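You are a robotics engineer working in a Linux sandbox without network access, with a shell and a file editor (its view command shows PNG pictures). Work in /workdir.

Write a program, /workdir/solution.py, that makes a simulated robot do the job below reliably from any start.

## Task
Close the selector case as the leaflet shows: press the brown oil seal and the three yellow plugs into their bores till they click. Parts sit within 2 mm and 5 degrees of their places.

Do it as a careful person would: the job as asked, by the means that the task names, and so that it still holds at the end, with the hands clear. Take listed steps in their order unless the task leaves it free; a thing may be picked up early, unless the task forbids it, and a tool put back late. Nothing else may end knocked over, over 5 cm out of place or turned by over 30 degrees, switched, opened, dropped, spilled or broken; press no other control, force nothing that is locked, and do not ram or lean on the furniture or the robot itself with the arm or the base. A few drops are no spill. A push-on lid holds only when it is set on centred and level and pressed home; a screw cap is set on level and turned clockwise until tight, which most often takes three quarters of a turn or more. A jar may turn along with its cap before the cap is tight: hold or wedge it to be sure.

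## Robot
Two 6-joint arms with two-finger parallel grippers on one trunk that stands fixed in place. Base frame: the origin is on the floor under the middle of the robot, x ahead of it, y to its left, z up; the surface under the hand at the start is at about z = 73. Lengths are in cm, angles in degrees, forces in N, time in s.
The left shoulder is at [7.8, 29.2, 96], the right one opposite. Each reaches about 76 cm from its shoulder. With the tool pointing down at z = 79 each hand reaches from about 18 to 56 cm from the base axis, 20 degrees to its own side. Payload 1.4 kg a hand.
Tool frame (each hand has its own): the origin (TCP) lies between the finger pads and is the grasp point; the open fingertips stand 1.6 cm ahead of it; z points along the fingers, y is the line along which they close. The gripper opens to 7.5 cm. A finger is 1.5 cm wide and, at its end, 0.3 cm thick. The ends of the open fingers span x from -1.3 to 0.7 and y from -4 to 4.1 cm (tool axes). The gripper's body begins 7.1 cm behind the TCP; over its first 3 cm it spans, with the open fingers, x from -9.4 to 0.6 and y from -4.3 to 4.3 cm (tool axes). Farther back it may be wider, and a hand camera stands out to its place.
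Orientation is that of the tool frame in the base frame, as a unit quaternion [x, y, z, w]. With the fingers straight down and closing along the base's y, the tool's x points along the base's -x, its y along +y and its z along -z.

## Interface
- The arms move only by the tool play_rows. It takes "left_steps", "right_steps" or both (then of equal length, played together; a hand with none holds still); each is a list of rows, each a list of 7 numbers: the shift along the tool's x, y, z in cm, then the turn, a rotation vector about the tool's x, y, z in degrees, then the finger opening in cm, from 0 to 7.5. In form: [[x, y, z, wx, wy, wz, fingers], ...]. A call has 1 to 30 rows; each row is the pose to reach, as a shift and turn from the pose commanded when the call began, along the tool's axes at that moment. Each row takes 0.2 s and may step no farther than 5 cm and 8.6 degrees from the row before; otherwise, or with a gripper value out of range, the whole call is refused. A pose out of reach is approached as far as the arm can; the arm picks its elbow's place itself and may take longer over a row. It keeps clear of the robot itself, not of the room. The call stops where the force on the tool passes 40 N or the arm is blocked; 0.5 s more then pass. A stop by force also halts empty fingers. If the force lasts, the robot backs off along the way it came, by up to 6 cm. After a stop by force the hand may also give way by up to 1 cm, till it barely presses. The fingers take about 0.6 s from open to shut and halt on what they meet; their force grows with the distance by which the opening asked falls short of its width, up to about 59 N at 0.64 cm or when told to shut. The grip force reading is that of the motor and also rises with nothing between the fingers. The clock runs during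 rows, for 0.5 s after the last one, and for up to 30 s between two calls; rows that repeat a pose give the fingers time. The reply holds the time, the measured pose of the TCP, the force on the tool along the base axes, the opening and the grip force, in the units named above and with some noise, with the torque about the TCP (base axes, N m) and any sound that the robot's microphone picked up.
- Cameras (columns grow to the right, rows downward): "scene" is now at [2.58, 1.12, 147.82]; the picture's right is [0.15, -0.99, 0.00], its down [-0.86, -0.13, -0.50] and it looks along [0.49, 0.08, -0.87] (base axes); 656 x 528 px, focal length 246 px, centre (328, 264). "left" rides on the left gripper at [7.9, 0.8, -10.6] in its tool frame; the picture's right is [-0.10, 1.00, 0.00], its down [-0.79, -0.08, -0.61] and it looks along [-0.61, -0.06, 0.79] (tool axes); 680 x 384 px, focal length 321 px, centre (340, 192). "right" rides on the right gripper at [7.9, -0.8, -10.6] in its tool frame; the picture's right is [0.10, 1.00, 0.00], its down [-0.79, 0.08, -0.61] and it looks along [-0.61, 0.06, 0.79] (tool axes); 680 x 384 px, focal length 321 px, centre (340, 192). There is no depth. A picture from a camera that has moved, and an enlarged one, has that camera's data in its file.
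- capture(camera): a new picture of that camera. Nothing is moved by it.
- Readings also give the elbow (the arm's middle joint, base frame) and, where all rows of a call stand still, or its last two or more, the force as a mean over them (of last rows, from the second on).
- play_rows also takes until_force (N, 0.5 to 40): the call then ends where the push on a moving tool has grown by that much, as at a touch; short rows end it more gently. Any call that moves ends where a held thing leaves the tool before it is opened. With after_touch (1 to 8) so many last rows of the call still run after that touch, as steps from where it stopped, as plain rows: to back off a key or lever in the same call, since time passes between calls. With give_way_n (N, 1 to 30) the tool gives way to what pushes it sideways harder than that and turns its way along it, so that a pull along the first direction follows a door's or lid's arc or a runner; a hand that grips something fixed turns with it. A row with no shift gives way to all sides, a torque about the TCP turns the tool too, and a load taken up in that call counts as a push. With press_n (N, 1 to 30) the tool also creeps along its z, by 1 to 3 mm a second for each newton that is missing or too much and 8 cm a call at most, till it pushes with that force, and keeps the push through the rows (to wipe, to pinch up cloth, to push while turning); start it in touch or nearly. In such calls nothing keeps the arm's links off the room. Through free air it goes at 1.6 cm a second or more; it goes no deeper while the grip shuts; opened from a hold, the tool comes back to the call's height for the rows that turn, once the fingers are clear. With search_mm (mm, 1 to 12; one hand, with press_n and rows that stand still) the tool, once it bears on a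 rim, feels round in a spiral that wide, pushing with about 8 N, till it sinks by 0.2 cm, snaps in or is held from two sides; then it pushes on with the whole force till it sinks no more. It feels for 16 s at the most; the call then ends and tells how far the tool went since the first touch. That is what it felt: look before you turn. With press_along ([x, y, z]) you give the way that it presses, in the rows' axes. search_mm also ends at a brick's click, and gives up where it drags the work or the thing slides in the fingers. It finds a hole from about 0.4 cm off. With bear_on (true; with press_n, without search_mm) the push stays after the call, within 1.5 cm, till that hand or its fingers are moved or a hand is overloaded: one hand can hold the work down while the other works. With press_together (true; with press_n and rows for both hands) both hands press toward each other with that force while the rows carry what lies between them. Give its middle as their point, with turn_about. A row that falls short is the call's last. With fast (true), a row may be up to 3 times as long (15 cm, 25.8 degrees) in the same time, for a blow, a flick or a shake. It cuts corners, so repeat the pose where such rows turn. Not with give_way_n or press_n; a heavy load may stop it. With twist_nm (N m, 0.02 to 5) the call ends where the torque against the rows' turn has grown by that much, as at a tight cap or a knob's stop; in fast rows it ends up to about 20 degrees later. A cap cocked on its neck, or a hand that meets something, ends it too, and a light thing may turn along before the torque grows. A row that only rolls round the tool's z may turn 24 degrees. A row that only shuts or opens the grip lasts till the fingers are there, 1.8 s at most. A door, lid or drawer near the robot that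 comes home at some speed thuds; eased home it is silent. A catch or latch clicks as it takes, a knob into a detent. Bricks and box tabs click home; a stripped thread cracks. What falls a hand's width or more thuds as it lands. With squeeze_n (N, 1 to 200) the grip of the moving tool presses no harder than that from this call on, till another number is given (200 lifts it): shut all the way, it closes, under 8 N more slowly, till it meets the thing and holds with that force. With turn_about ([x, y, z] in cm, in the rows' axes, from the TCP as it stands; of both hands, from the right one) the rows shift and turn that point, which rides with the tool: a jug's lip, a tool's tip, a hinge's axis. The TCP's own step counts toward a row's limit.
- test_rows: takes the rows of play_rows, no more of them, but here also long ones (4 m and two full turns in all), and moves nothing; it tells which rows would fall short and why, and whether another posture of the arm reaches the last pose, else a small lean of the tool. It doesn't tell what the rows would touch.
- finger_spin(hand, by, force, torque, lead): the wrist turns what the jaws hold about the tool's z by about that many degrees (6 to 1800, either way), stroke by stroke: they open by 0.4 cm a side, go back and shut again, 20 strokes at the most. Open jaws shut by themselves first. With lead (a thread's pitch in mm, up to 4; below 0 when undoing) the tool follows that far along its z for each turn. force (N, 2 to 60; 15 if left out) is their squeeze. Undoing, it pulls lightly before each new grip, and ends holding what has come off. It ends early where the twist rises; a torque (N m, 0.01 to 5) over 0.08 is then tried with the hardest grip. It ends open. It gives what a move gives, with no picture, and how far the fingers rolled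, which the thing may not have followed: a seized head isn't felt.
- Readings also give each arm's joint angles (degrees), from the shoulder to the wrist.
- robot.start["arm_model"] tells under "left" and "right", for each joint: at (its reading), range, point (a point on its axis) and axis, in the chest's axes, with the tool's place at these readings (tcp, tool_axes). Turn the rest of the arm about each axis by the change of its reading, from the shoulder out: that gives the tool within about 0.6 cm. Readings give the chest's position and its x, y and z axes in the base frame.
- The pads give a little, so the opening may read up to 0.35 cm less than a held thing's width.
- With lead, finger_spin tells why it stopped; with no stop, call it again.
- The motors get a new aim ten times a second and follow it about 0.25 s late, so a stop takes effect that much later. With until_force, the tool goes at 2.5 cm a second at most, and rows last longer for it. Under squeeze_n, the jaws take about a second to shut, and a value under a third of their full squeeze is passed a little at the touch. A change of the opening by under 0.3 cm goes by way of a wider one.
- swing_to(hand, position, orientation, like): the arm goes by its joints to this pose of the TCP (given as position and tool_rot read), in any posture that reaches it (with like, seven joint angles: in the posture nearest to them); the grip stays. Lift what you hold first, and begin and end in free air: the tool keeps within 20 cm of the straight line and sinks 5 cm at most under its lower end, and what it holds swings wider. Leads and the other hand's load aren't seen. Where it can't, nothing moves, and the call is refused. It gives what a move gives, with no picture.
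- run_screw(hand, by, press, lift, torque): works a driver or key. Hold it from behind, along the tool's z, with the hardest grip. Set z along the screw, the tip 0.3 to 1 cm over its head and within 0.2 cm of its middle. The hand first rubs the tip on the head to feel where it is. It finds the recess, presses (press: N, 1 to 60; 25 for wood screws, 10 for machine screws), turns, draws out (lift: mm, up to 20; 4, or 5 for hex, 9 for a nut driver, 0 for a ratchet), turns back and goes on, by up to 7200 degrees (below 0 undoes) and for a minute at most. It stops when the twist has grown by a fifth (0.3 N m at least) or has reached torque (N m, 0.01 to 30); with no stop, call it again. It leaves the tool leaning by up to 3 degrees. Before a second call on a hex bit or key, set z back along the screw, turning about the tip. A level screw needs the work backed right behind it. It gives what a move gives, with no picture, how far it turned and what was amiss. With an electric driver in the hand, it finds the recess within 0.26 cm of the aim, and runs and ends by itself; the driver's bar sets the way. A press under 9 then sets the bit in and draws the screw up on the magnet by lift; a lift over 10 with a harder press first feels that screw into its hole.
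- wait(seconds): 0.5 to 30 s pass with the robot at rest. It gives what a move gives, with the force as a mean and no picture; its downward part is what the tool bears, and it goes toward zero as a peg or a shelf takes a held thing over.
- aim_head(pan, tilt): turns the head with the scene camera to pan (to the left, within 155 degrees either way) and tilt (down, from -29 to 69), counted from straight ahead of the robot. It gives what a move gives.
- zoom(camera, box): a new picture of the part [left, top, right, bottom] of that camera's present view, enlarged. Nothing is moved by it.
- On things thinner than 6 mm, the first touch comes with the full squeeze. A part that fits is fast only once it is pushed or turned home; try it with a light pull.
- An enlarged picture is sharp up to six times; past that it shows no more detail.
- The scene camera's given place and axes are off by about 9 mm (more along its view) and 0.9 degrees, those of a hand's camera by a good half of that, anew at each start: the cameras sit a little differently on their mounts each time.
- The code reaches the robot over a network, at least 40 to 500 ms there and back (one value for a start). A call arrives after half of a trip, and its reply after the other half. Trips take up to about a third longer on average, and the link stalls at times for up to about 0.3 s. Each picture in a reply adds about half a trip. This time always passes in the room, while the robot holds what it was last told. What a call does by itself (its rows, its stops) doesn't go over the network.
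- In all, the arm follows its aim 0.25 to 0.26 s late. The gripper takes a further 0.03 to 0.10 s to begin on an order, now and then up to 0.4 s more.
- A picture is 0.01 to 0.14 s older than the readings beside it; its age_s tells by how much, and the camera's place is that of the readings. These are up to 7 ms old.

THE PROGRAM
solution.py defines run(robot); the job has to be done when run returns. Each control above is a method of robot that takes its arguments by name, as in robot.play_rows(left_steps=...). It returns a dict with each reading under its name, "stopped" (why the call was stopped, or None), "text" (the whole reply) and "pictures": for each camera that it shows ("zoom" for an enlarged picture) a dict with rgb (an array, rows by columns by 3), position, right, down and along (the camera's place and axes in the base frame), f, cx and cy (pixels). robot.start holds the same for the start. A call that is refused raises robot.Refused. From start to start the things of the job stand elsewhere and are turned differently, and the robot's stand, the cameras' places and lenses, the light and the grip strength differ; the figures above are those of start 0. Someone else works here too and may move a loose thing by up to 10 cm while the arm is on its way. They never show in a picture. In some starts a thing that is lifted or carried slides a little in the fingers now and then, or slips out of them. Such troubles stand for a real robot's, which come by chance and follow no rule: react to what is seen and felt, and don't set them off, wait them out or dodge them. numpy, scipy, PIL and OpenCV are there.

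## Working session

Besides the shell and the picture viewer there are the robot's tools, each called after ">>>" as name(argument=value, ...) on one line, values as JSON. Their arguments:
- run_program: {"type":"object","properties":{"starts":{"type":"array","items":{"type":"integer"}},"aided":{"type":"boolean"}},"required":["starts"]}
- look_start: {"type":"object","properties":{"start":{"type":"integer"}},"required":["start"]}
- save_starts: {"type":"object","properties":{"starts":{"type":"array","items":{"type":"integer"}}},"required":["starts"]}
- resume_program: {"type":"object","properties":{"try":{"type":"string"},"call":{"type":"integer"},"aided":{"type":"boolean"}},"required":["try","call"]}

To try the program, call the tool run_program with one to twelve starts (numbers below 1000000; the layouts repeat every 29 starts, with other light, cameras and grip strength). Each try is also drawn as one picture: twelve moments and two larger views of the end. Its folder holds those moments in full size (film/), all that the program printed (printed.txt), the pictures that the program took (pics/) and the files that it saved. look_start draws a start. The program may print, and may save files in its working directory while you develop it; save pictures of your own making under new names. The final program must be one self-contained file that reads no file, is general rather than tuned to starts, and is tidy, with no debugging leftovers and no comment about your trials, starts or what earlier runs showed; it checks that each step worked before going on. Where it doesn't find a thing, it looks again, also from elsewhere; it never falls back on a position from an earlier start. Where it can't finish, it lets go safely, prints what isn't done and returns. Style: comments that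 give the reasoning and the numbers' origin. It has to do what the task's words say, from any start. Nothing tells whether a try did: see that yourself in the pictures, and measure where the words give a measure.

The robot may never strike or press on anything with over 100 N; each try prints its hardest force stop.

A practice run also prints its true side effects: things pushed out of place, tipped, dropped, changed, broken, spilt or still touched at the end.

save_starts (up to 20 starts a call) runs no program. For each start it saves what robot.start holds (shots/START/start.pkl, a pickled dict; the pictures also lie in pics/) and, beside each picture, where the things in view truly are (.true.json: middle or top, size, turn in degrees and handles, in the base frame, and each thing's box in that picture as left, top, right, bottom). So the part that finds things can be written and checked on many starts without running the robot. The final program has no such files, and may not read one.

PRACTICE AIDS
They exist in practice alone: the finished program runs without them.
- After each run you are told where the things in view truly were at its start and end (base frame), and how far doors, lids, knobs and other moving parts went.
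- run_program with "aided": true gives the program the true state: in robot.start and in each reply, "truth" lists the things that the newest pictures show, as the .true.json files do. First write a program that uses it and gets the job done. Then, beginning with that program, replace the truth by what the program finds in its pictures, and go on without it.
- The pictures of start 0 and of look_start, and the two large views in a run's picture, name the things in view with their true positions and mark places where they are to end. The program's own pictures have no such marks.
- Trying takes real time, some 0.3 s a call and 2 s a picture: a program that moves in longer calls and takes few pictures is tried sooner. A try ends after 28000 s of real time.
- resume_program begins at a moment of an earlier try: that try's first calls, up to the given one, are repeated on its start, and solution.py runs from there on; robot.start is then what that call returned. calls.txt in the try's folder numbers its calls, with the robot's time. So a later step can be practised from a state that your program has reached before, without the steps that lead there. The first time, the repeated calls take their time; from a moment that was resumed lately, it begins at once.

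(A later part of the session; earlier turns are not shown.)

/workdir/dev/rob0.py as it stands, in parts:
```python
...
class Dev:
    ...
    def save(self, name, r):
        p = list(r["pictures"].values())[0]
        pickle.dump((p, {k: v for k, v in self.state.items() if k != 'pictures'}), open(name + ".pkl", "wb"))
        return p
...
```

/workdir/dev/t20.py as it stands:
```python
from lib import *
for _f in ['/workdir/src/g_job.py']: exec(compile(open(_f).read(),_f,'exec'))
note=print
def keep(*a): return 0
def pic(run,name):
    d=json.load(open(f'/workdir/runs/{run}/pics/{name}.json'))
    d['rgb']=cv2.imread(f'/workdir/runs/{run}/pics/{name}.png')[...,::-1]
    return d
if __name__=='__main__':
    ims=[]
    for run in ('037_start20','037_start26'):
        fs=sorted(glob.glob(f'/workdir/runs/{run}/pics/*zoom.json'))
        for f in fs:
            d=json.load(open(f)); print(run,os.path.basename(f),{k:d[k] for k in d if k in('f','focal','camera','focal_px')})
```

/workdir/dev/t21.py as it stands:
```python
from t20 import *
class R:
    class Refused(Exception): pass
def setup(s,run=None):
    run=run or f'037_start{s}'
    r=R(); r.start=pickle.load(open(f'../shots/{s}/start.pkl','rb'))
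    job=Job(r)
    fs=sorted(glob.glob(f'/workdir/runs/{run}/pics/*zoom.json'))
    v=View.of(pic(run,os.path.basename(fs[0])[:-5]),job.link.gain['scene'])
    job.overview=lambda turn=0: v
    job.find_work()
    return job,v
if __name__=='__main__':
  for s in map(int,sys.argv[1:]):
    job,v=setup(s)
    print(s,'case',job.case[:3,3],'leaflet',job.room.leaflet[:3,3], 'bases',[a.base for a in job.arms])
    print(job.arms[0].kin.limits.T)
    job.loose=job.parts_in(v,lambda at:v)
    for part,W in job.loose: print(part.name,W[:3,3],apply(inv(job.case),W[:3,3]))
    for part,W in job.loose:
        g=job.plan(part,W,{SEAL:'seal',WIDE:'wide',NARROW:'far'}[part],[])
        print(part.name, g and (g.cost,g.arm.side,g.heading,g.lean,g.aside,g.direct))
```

```bash
cd /workdir; ls -la solution.py; python -m py_compile solution.py && echo compiles; ls runs | tail -30; ls runs/044_start999331; cd dev; python t31.py 044_start312 044_start5678 044_start24680 044_start135791
```

```text
-rw-r--r-- 1 agent agent 68100 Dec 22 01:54 solution.py
compiles
042_start305
042_start307
042_start308
042_start310
042_start315
042_start316
043_start290
043_start294
043_start296
043_start297
043_start298
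043_start299
043_start300
043_start301
043_start302
043_start306
043_start309
043_start311
044_start1234
044_start135791
044_start24680
044_start312
044_start313
044_start314
044_start317
044_start318
044_start402117
044_start5678
044_start777001
044_start999331
calls.txt
film
film.png
pics
printed.txt
solution.py
044_start312 008_zoom 036_zoom [('brown', array([55.71, 22.43]))] -> [('brown', array([48.42, 26.16]))] 8.2 cm
044_start5678 151_zoom 168_zoom [('yellow', array([ 64.39, -18.99]))] -> [('yellow', array([ 59.23, -15.91]))] 6.0 cm
044_start24680 007_zoom 035_zoom [('brown', array([44.58, 15.87]))] -> [('brown', array([49.05, 20.86]))] 6.7 cm
044_start24680 113_zoom 152_zoom [('yellow', array([67.58, -6.87]))] -> [('yellow', array([36.56, -0.04]))] 31.8 cm
044_start135791 008_zoom 037_zoom [('brown', array([44.97, 25.02]))] -> [('brown', array([45.18, 16.6 ]))] 8.4 cm
044_start135791 201_zoom 232_zoom [('yellow', array([21.81, 25.96]))] -> [('yellow', array([36.93, 19.95]))] 16.3 cm
```

```bash
cd /workdir; grep -n -i -E "truth|open\(|imwrite|\.save\(|pickle|json|start [0-9]|trial|earlier run|debug" solution.py | head -30; wc -l solution.py; for d in runs/042_* runs/043_* runs/044_*; do echo "== $d: $(tr '\n' '|' < $d/printed.txt | cut -c1-330)"; done
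```

```text
1342 solution.py
== runs/042_start291: 
== runs/042_start292: 
== runs/042_start293: 
== runs/042_start295: Trying again: the right camera does not show the narrow plug where it should be.|
== runs/042_start303: 
== runs/042_start304: 
== runs/042_start305: 
== runs/042_start307: 
== runs/042_start308: 
== runs/042_start310: 
== runs/042_start315: 
== runs/042_start316: 
== runs/043_start290: Trying again: the left camera does not show the oil seal where it should be.|
== runs/043_start294: 
== runs/043_start296: Trying again: the right camera does not show the oil seal where it should be.|
== runs/043_start297: Trying again: the right camera does not show the narrow plug where it should be.|
== runs/043_start298: Trying again: the left camera does not show the oil seal where it should be.|
== runs/043_start299: 
== runs/043_start300: Trying again: the left camera does not show the oil seal where it should be.|
== runs/043_start301: Trying again: the left camera does not show the oil seal where it should be.|
== runs/043_start302: 
== runs/043_start306: 
== runs/043_start309: 
== runs/043_start311: 
== runs/044_start1234: 
== runs/044_start135791: Trying again: the left camera does not show the oil seal where it should be.|
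== runs/044_start24680: Trying again: the left camera does not show the oil seal where it should be.|
== runs/044_start312: Trying again: the left camera does not show the oil seal where it should be.|
== runs/044_start313: 
== runs/044_start314: 
== runs/044_start317: 
== runs/044_start318: 
== runs/044_start402117: 
== runs/044_start5678: Trying again: the right camera does not show the narrow plug where it should be.|
== runs/044_start777001: 
== runs/044_start999331: 
```

View /workdir/dev/pics/z.png

```text
The path /workdir/dev/pics/z.png does not exist. Please provide a valid path.
```

View /workdir/runs/044_start999331/film.png

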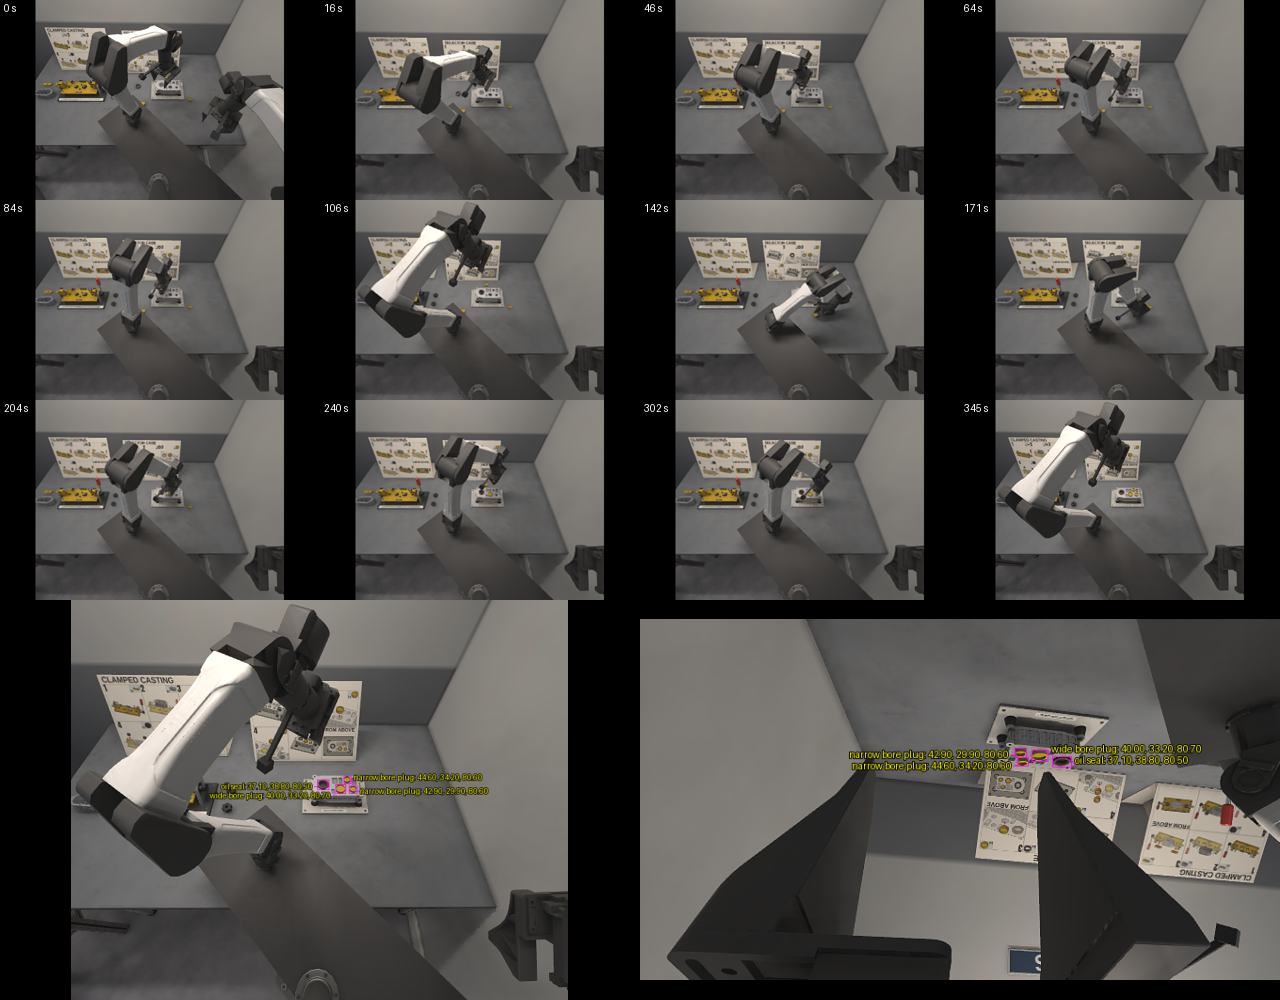

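```bash
cd /workdir; cat dev/t31.py; for d in runs/042_* runs/043_* runs/044_*; do cmp -s $d/solution.py solution.py || echo "differs $d"; done; echo checked
```

```text
from t21 import *
import t20
t20.note=lambda *a:None
def overviews(run):
    out=[]
    for f in sorted(glob.glob(f'/workdir/runs/{run}/pics/*zoom.json')):
        d=json.load(open(f))
        if d['position'][2]>140 and d['f']<600: out.append(os.path.basename(f)[:-5])
    return out
ims=[]
for run in sys.argv[1:]:
    s=int(run.split('start')[1]); r=R(); r.start=pickle.load(open(f'../shots/{s%29}/start.pkl','rb'))
    r.start['pictures']['scene']=pic(run,'000_scene')
    job=Job(r); names=overviews(run); vs=[View.of(pic(run,n),job.link.gain['scene']) for n in names]
    job.overview=lambda turn=0: vs[0]; job.find_work()
    for v in vs[1:]: v.T=v.T@job.head_mount
    spots=[[(l,p) for l,p in coloured_spots(v,job.case) if apply(inv(job.room.leaflet),p)[1]<0 and np.abs(apply(inv(job.case),p)[:2]/[13,9.5]).max()>1] for v in vs]
    for k in range(1,len(vs)):
        new=[(l,p) for l,p in spots[k] if all(level_distance(p,q)>2 for _,q in spots[k-1])]
        gone=[(l,p) for l,p in spots[k-1] if all(level_distance(p,q)>2 for _,q in spots[k])]
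        if new and gone:
            print(run,names[k-1],names[k],[(l,p[:2]) for l,p in gone],'->',[(l,p[:2]) for l,p in new],'%.1f cm'%level_distance(gone[0][1],new[0][1]))
            for j in (k-1,k):
                im=np.uint8(vs[j].rgb).copy(); cv2.putText(im,run[4:]+' '+names[j][:3],(5,25),0,0.9,(0,255,0),2); ims.append(im)
sheet(ims,6,width=2400)
checked
```

```bash
cd /workdir; find . -name z.png -newermt "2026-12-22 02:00" 2>/dev/null; find / -name z.png -mmin -30 2>/dev/null | head
```

```text
./pics/z.png
/workdir/pics/z.png
```

View /workdir/pics/z.png

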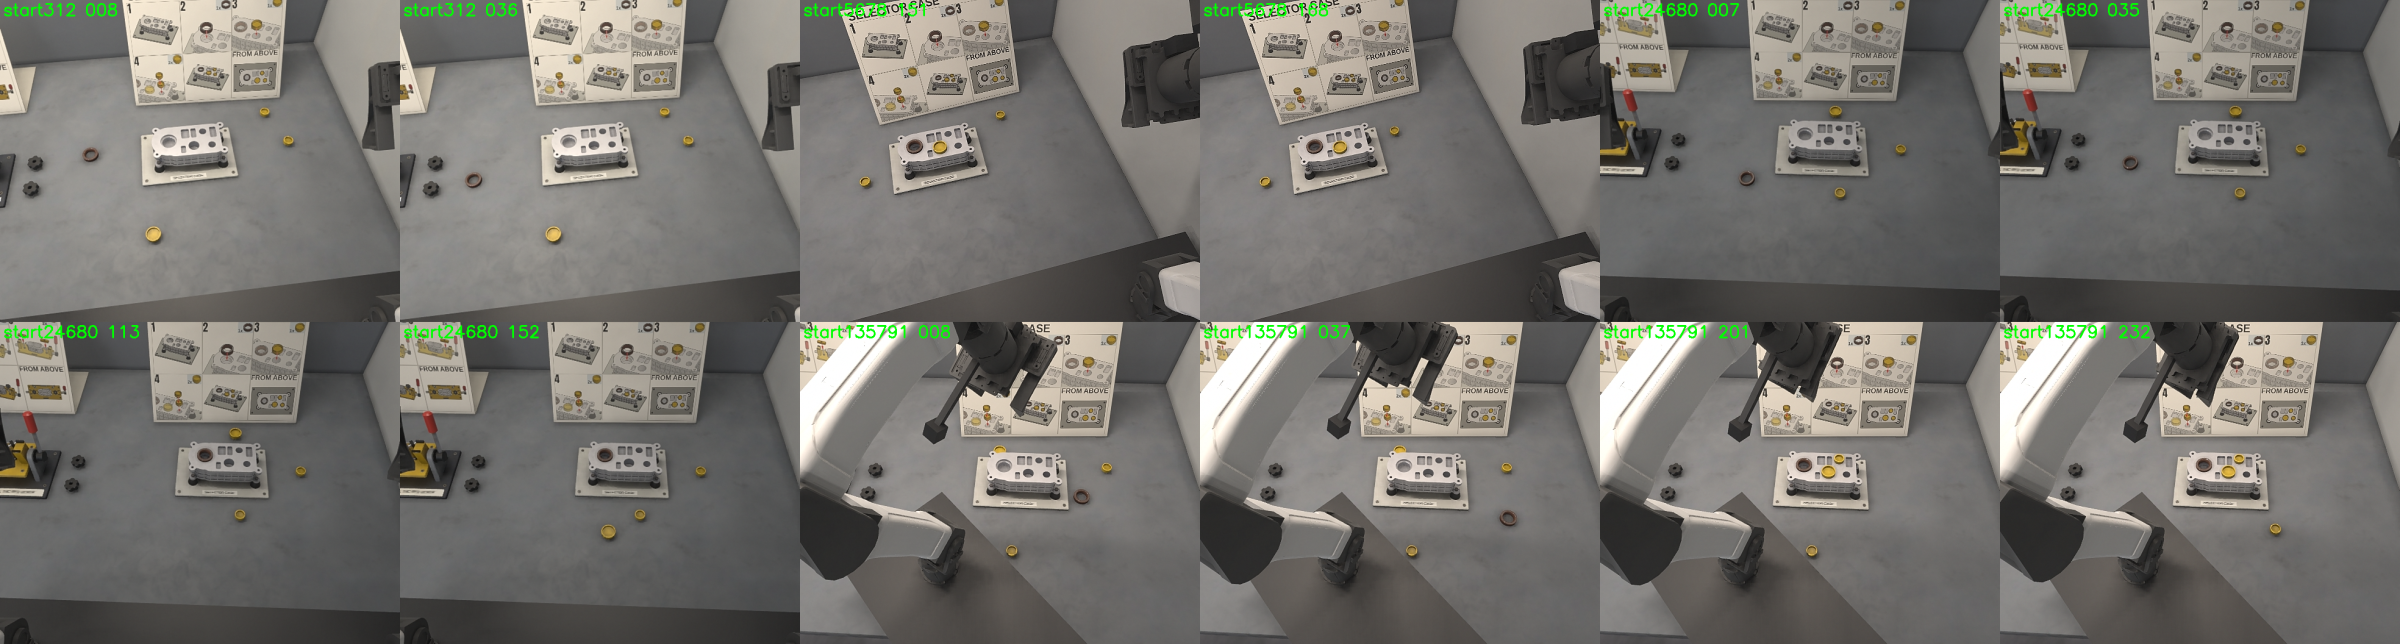

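```bash
cd /workdir; grep -n -E "^    def |^def |^class " solution.py | sed -n 1,200p | tail -60; echo; head -5 runs/044_start24680/calls.txt; echo ...; wc -l runs/044_start24680/calls.txt; awk 'NR>=105 && NR<=160' runs/044_start24680/calls.txt | cut -c1-220
```

```text
642:    def play(self, commands, strict=True, **options):
660:    def swing(self, T):
672:    def move(self, *poses):
677:    def settle_at(self, T):
703:    def rise_to(self, z):
709:    def press(self, force, seconds=2.4, **options):
714:    def unload(self):
718:    def grip(self, opening):
723:    def loaded(self):
726:    def holds(self, part):
732:    def look(self, at=None, half=None):
744:    def find_own_fingers(self):
755:def beads(*corners, radius=0.3):
769:def hand_spheres(arm, opening, aside=0):
777:class Room:
780:    def __init__(self, case, leaflet):
796:    def standing(self, eye, seen, part):
806:    def clearance(self, T, spheres, things=(), over_case=False):
822:def grasp_pose(top, depth, heading, lean, aside=0):
831:def holding(held, top, heading):
838:class Grasp(namedtuple("Grasp", "cost arm part W heading lean aside direct")):
842:    def goal(self):
848:    def opening(self):
855:class Job:
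856:    def __init__(self, robot):
867:    def bore(self, name):
870:    def seat(self, part, bore):
874:    def seated(self):
879:    def park(self, arm):
886:    def scene(self, middle, f):
891:    def overview(self, turn=0):
898:    def find_work(self):
914:    def parts_in(self, view, closer):
932:    def vantage(self, arm, point):
942:    def views(self):
964:    def fit_case(self, view, arm, held):
981:    def see_case(self, arm, held=None):
995:    def see_part(self, arm, part, W, doubt, tilt=3):
1013:    def see_held(self, arm, part):
1019:    def offset(self, W, part, bore):
1024:    def see_held_at(self, arm, part, bore):
1029:    def hold_over(self, arm, point, up, back):
1033:    def calibrate(self, arm):
1047:    def heading_for(self, arm, part, held, top, things):
1062:    def candidates(self, part, W, tried):
1078:    def plan(self, part, W, bore, tried):
1107:    def choose(self, part, bore, tried):
1120:    def approach(self, part, bore, tried):
1138:    def pick(self, grasp):
1161:    def release(self, arm, part):
1166:    def put_down(self, arm, part):
1183:    def clear_away(self):
1195:    def insert(self, arm, part, bore):
1232:    def misfit(self, arm, part, bore):
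1252:    def press_rim(self, arm, part, bore, force):
1276:    def press_home(self, arm, part, bore):
1294:    def begin(self):
1299:    def fit(self, part, bore):
1319:    def leave(self):
1328:def run(robot):

1 1.3 s swing_to
2 2.6 s wait
3 3.8 s swing_to
4 5.1 s wait
5 5.2 s zoom
...
262 runs/044_start24680/calls.txt
105 147.6 s wait
106 147.7 s zoom
107 149.8 s play_rows
108 153.9 s play_rows
109 154.0 s zoom
110 158.6 s play_rows
111 158.7 s zoom
112 160.7 s play_rows
113 160.8 s zoom
114 163.2 s play_rows
115 163.3 s zoom
116 166.2 s swing_to
117 167.6 s wait
118 169.2 s play_rows
119 173.2 s play_rows
120 175.4 s play_rows
121 177.1 s play_rows
122 178.3 s play_rows
123 179.9 s play_rows
124 181.2 s swing_to
125 182.6 s wait
126 182.7 s zoom
127 182.9 s zoom
128 184.5 s zoom
129 186.7 s zoom
130 190.3 s play_rows
131 191.6 s swing_to
132 192.9 s wait
133 193.0 s zoom
134 195.2 s play_rows
135 199.2 s play_rows
136 199.3 s zoom
137 203.8 s play_rows
138 203.9 s zoom
139 205.9 s play_rows
140 206.0 s zoom
141 208.3 s play_rows
142 208.4 s zoom
143 210.1 s swing_to
144 211.4 s wait
145 211.5 s zoom
146 215.9 s play_rows
147 216.0 s capture
148 216.6 s zoom
149 221.1 s play_rows
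150 221.2 s capture
151 221.7 s zoom
152 224.9 s play_rows
153 227.1 s play_rows
154 228.7 s play_rows
155 229.9 s play_rows
156 231.2 s play_rows
157 232.1 s swing_to
158 233.4 s wait
159 233.5 s capture
160 234.0 s zoom
```

```bash
cd /workdir; awk 'NR>=195 && NR<=238' runs/044_start135791/calls.txt | cut -c1-220; ls runs/044_start135791/pics | grep png | awk -F_ '$1>=201 && $1<=232' | tr '\n' ' '; echo; ls runs/044_start24680/pics | grep png | awk -F_ '$1>=113 && $1<=152' | tr '\n' ' '
```

```text
195 336.4 s swing_to
196 337.8 s wait
197 338.0 s zoom
198 338.4 s zoom
199 341.9 s play_rows
200 343.3 s swing_to
201 344.7 s wait
202 344.9 s zoom
203 347.3 s play_rows
204 351.2 s play_rows
205 351.4 s zoom
206 355.9 s play_rows
207 356.1 s zoom
208 358.2 s play_rows
209 358.5 s zoom
210 360.9 s play_rows
211 361.1 s zoom
212 362.7 s swing_to
213 364.1 s wait
214 364.3 s zoom
215 368.6 s play_rows
216 368.9 s capture
217 369.5 s zoom
218 373.8 s play_rows
219 374.1 s capture
220 374.7 s zoom
221 378.2 s play_rows
222 378.4 s capture
223 379.1 s zoom
224 382.6 s play_rows
225 385.0 s play_rows
226 386.5 s play_rows
227 387.9 s play_rows
228 388.8 s swing_to
229 390.2 s wait
230 390.4 s capture
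231 391.2 s zoom
232 392.6 s swing_to
233 394.1 s wait
234 394.3 s capture
235 395.0 s zoom
236 396.5 s swing_to
237 397.9 s wait
238 398.1 s capture
201_zoom.png 202_zoom.png 207_zoom.png 210_zoom.png 212_zoom.png 215_zoom.png 217_zoom.png 219_zoom.png 232_zoom.png 
113_zoom.png 114_zoom.png 115_zoom.png 116_zoom.png 117_right.png 121_right.png 123_right.png 128_zoom.png 132_zoom.png 134_zoom.png 136_zoom.png 139_zoom.png 152_zoom.png 
```

```bash
cd /workdir; sed -n 1161,1194p solution.py; sed -n 1294,1342p solution.py
python - <<'E'
from PIL import Image, ImageDraw
rows=[('044_start24680',['113_zoom','128_zoom','132_zoom','134_zoom','136_zoom','139_zoom','152_zoom']),('044_start135791',['201_zoom','207_zoom','210_zoom','212_zoom','215_zoom','219_zoom','232_zoom'])]
S=Image.new('RGB',(7*300,2*260))
for r,(run,ns) in enumerate(rows):
    for c,n in enumerate(ns):
        im=Image.open(f'runs/{run}/pics/{n}.png').convert('RGB'); im.thumbnail((300,260))
        ImageDraw.Draw(im).text((4,4),run[4:]+' '+n,fill=(0,255,0))
        S.paste(im,(c*300,r*260))
S.save('pics/regrasp_check.png')
E
```

```text
    def release(self, arm, part):
        arm.unload()
        arm.grip(2 * part.radius + 0.8)  # no wider, for the neighbours' sake
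        arm.rise_to(arm.T[2, 3] + 3)

    def put_down(self, arm, part):
        """On a free spot in front of the case, where it can be taken at ease; failing that, where it came from."""
        least, top, heading = math.inf, self.grasp.W[:3, 3], self.grasp.heading
        for x, y in product(range(-24, 25, 4), (-14, -18, -22)):  # between the case's plate and the bench's edge
            spot = apply(self.case, [x, y, part.height - CASE_HEIGHT])
            cost, way = self.heading_for(arm, part, arm.held, spot, self.loose)
            if way is not None and all(level_distance(W[:3, 3], spot) > 8 for _, W in self.loose):
                cost += min(arm.strain(holding(arm.held, spot + 10 * UP, way)), 2)
                # Best is the middle of the arm's reach, toward the other arm, and clear of the robot's shelf.
                cost += abs(level_distance(spot, arm.base) - 42) / 6 + abs(spot[1]) / 20 + max(0, 32 - spot[0])
                if cost < least:
                    least, top, heading = cost, spot, way
        arm.swing(arm.drawn_in(holding(arm.held, top + 13 * UP, heading)))
        arm.move(holding(arm.held, top + 3 * UP, heading))
        arm.settle_at(holding(arm.held, top + UP, heading))
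        self.release(arm, part)  # its light push first brings the part down on the bench

    def clear_away(self):
        """Both hands empty and parked. They rise straight up first, since a swing may sink by 5 cm."""
        for arm in self.arms:
            if not arm.parked:
                arm.rise_to(self.case[2, 3] + 6.5)
                if arm.loaded:
                    self.put_down(arm, self.grasp.part)
                    arm.rise_to(self.case[2, 3] + 6.5)
                self.park(arm)

    # ---- Pressing a part in

    def begin(self):
        for arm in self.arms:
            self.park(arm)
        self.find_work()

    def fit(self, part, bore):
        """One step of the leaflet; a part that is in already is only checked. After a Trouble, it looks anew."""
        tried = []
        self.done.discard(bore)
        for attempt in range(10):
            try:
                if attempt or bore not in self.fitted:
                    self.clear_away()
                if bore not in self.fitted:
                    self.pick(self.approach(part, bore, tried))
                    if not self.grasp.direct:
                        continue  # it is put down, and taken anew
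                    self.insert(self.grasp.arm, part, bore)
                self.press_home(self.grasp.arm, part, bore)
                self.done.add(bore)
                return
            except Trouble as trouble:
                print(f"Trying again: {trouble}.")
        raise Stuck(f"ten attempts at the {part.name} have failed")

    def leave(self):
        for _ in range(3):
            try:
                self.clear_away()
                return
            except Trouble as trouble:
                print(f"The hands are not clear yet: {trouble}.")


def run(robot):
    job = Job(robot)
    try:
        job.begin()
        # No step is skipped, for the order's sake. Work on one part may knock another, so they are gone over again.
        for part, bore in STEPS + STEPS[:-1]:
            job.fit(part, bore)
    except (Trouble, Stuck) as reason:
        print(f"Giving up: {reason}.")
    finally:
        if job.case is not None:
            job.leave()
    for part, bore in STEPS:
        if bore not in job.done:
            print(f"Not done: the {part.name} is not pressed home in the {bore} bore.")
```

View /workdir/pics/regrasp_check.png

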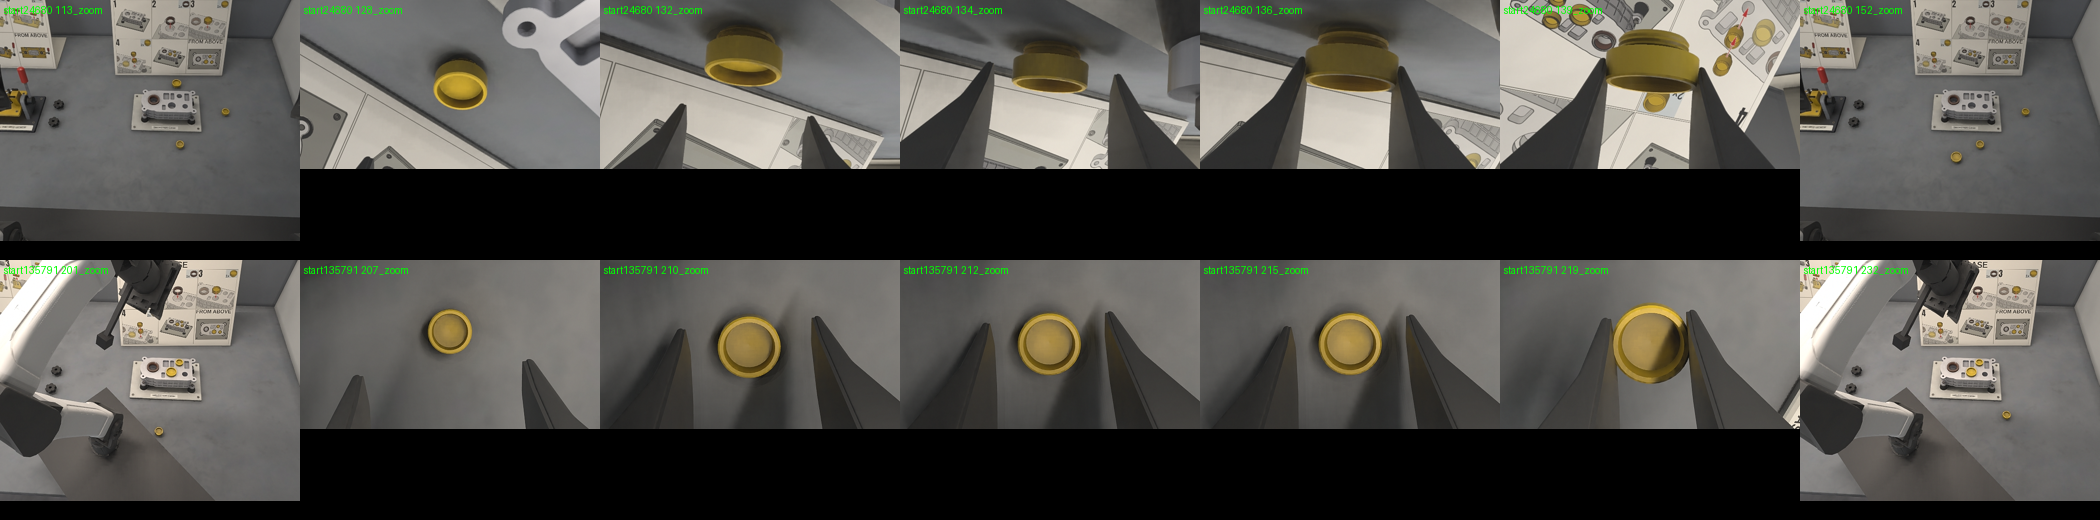

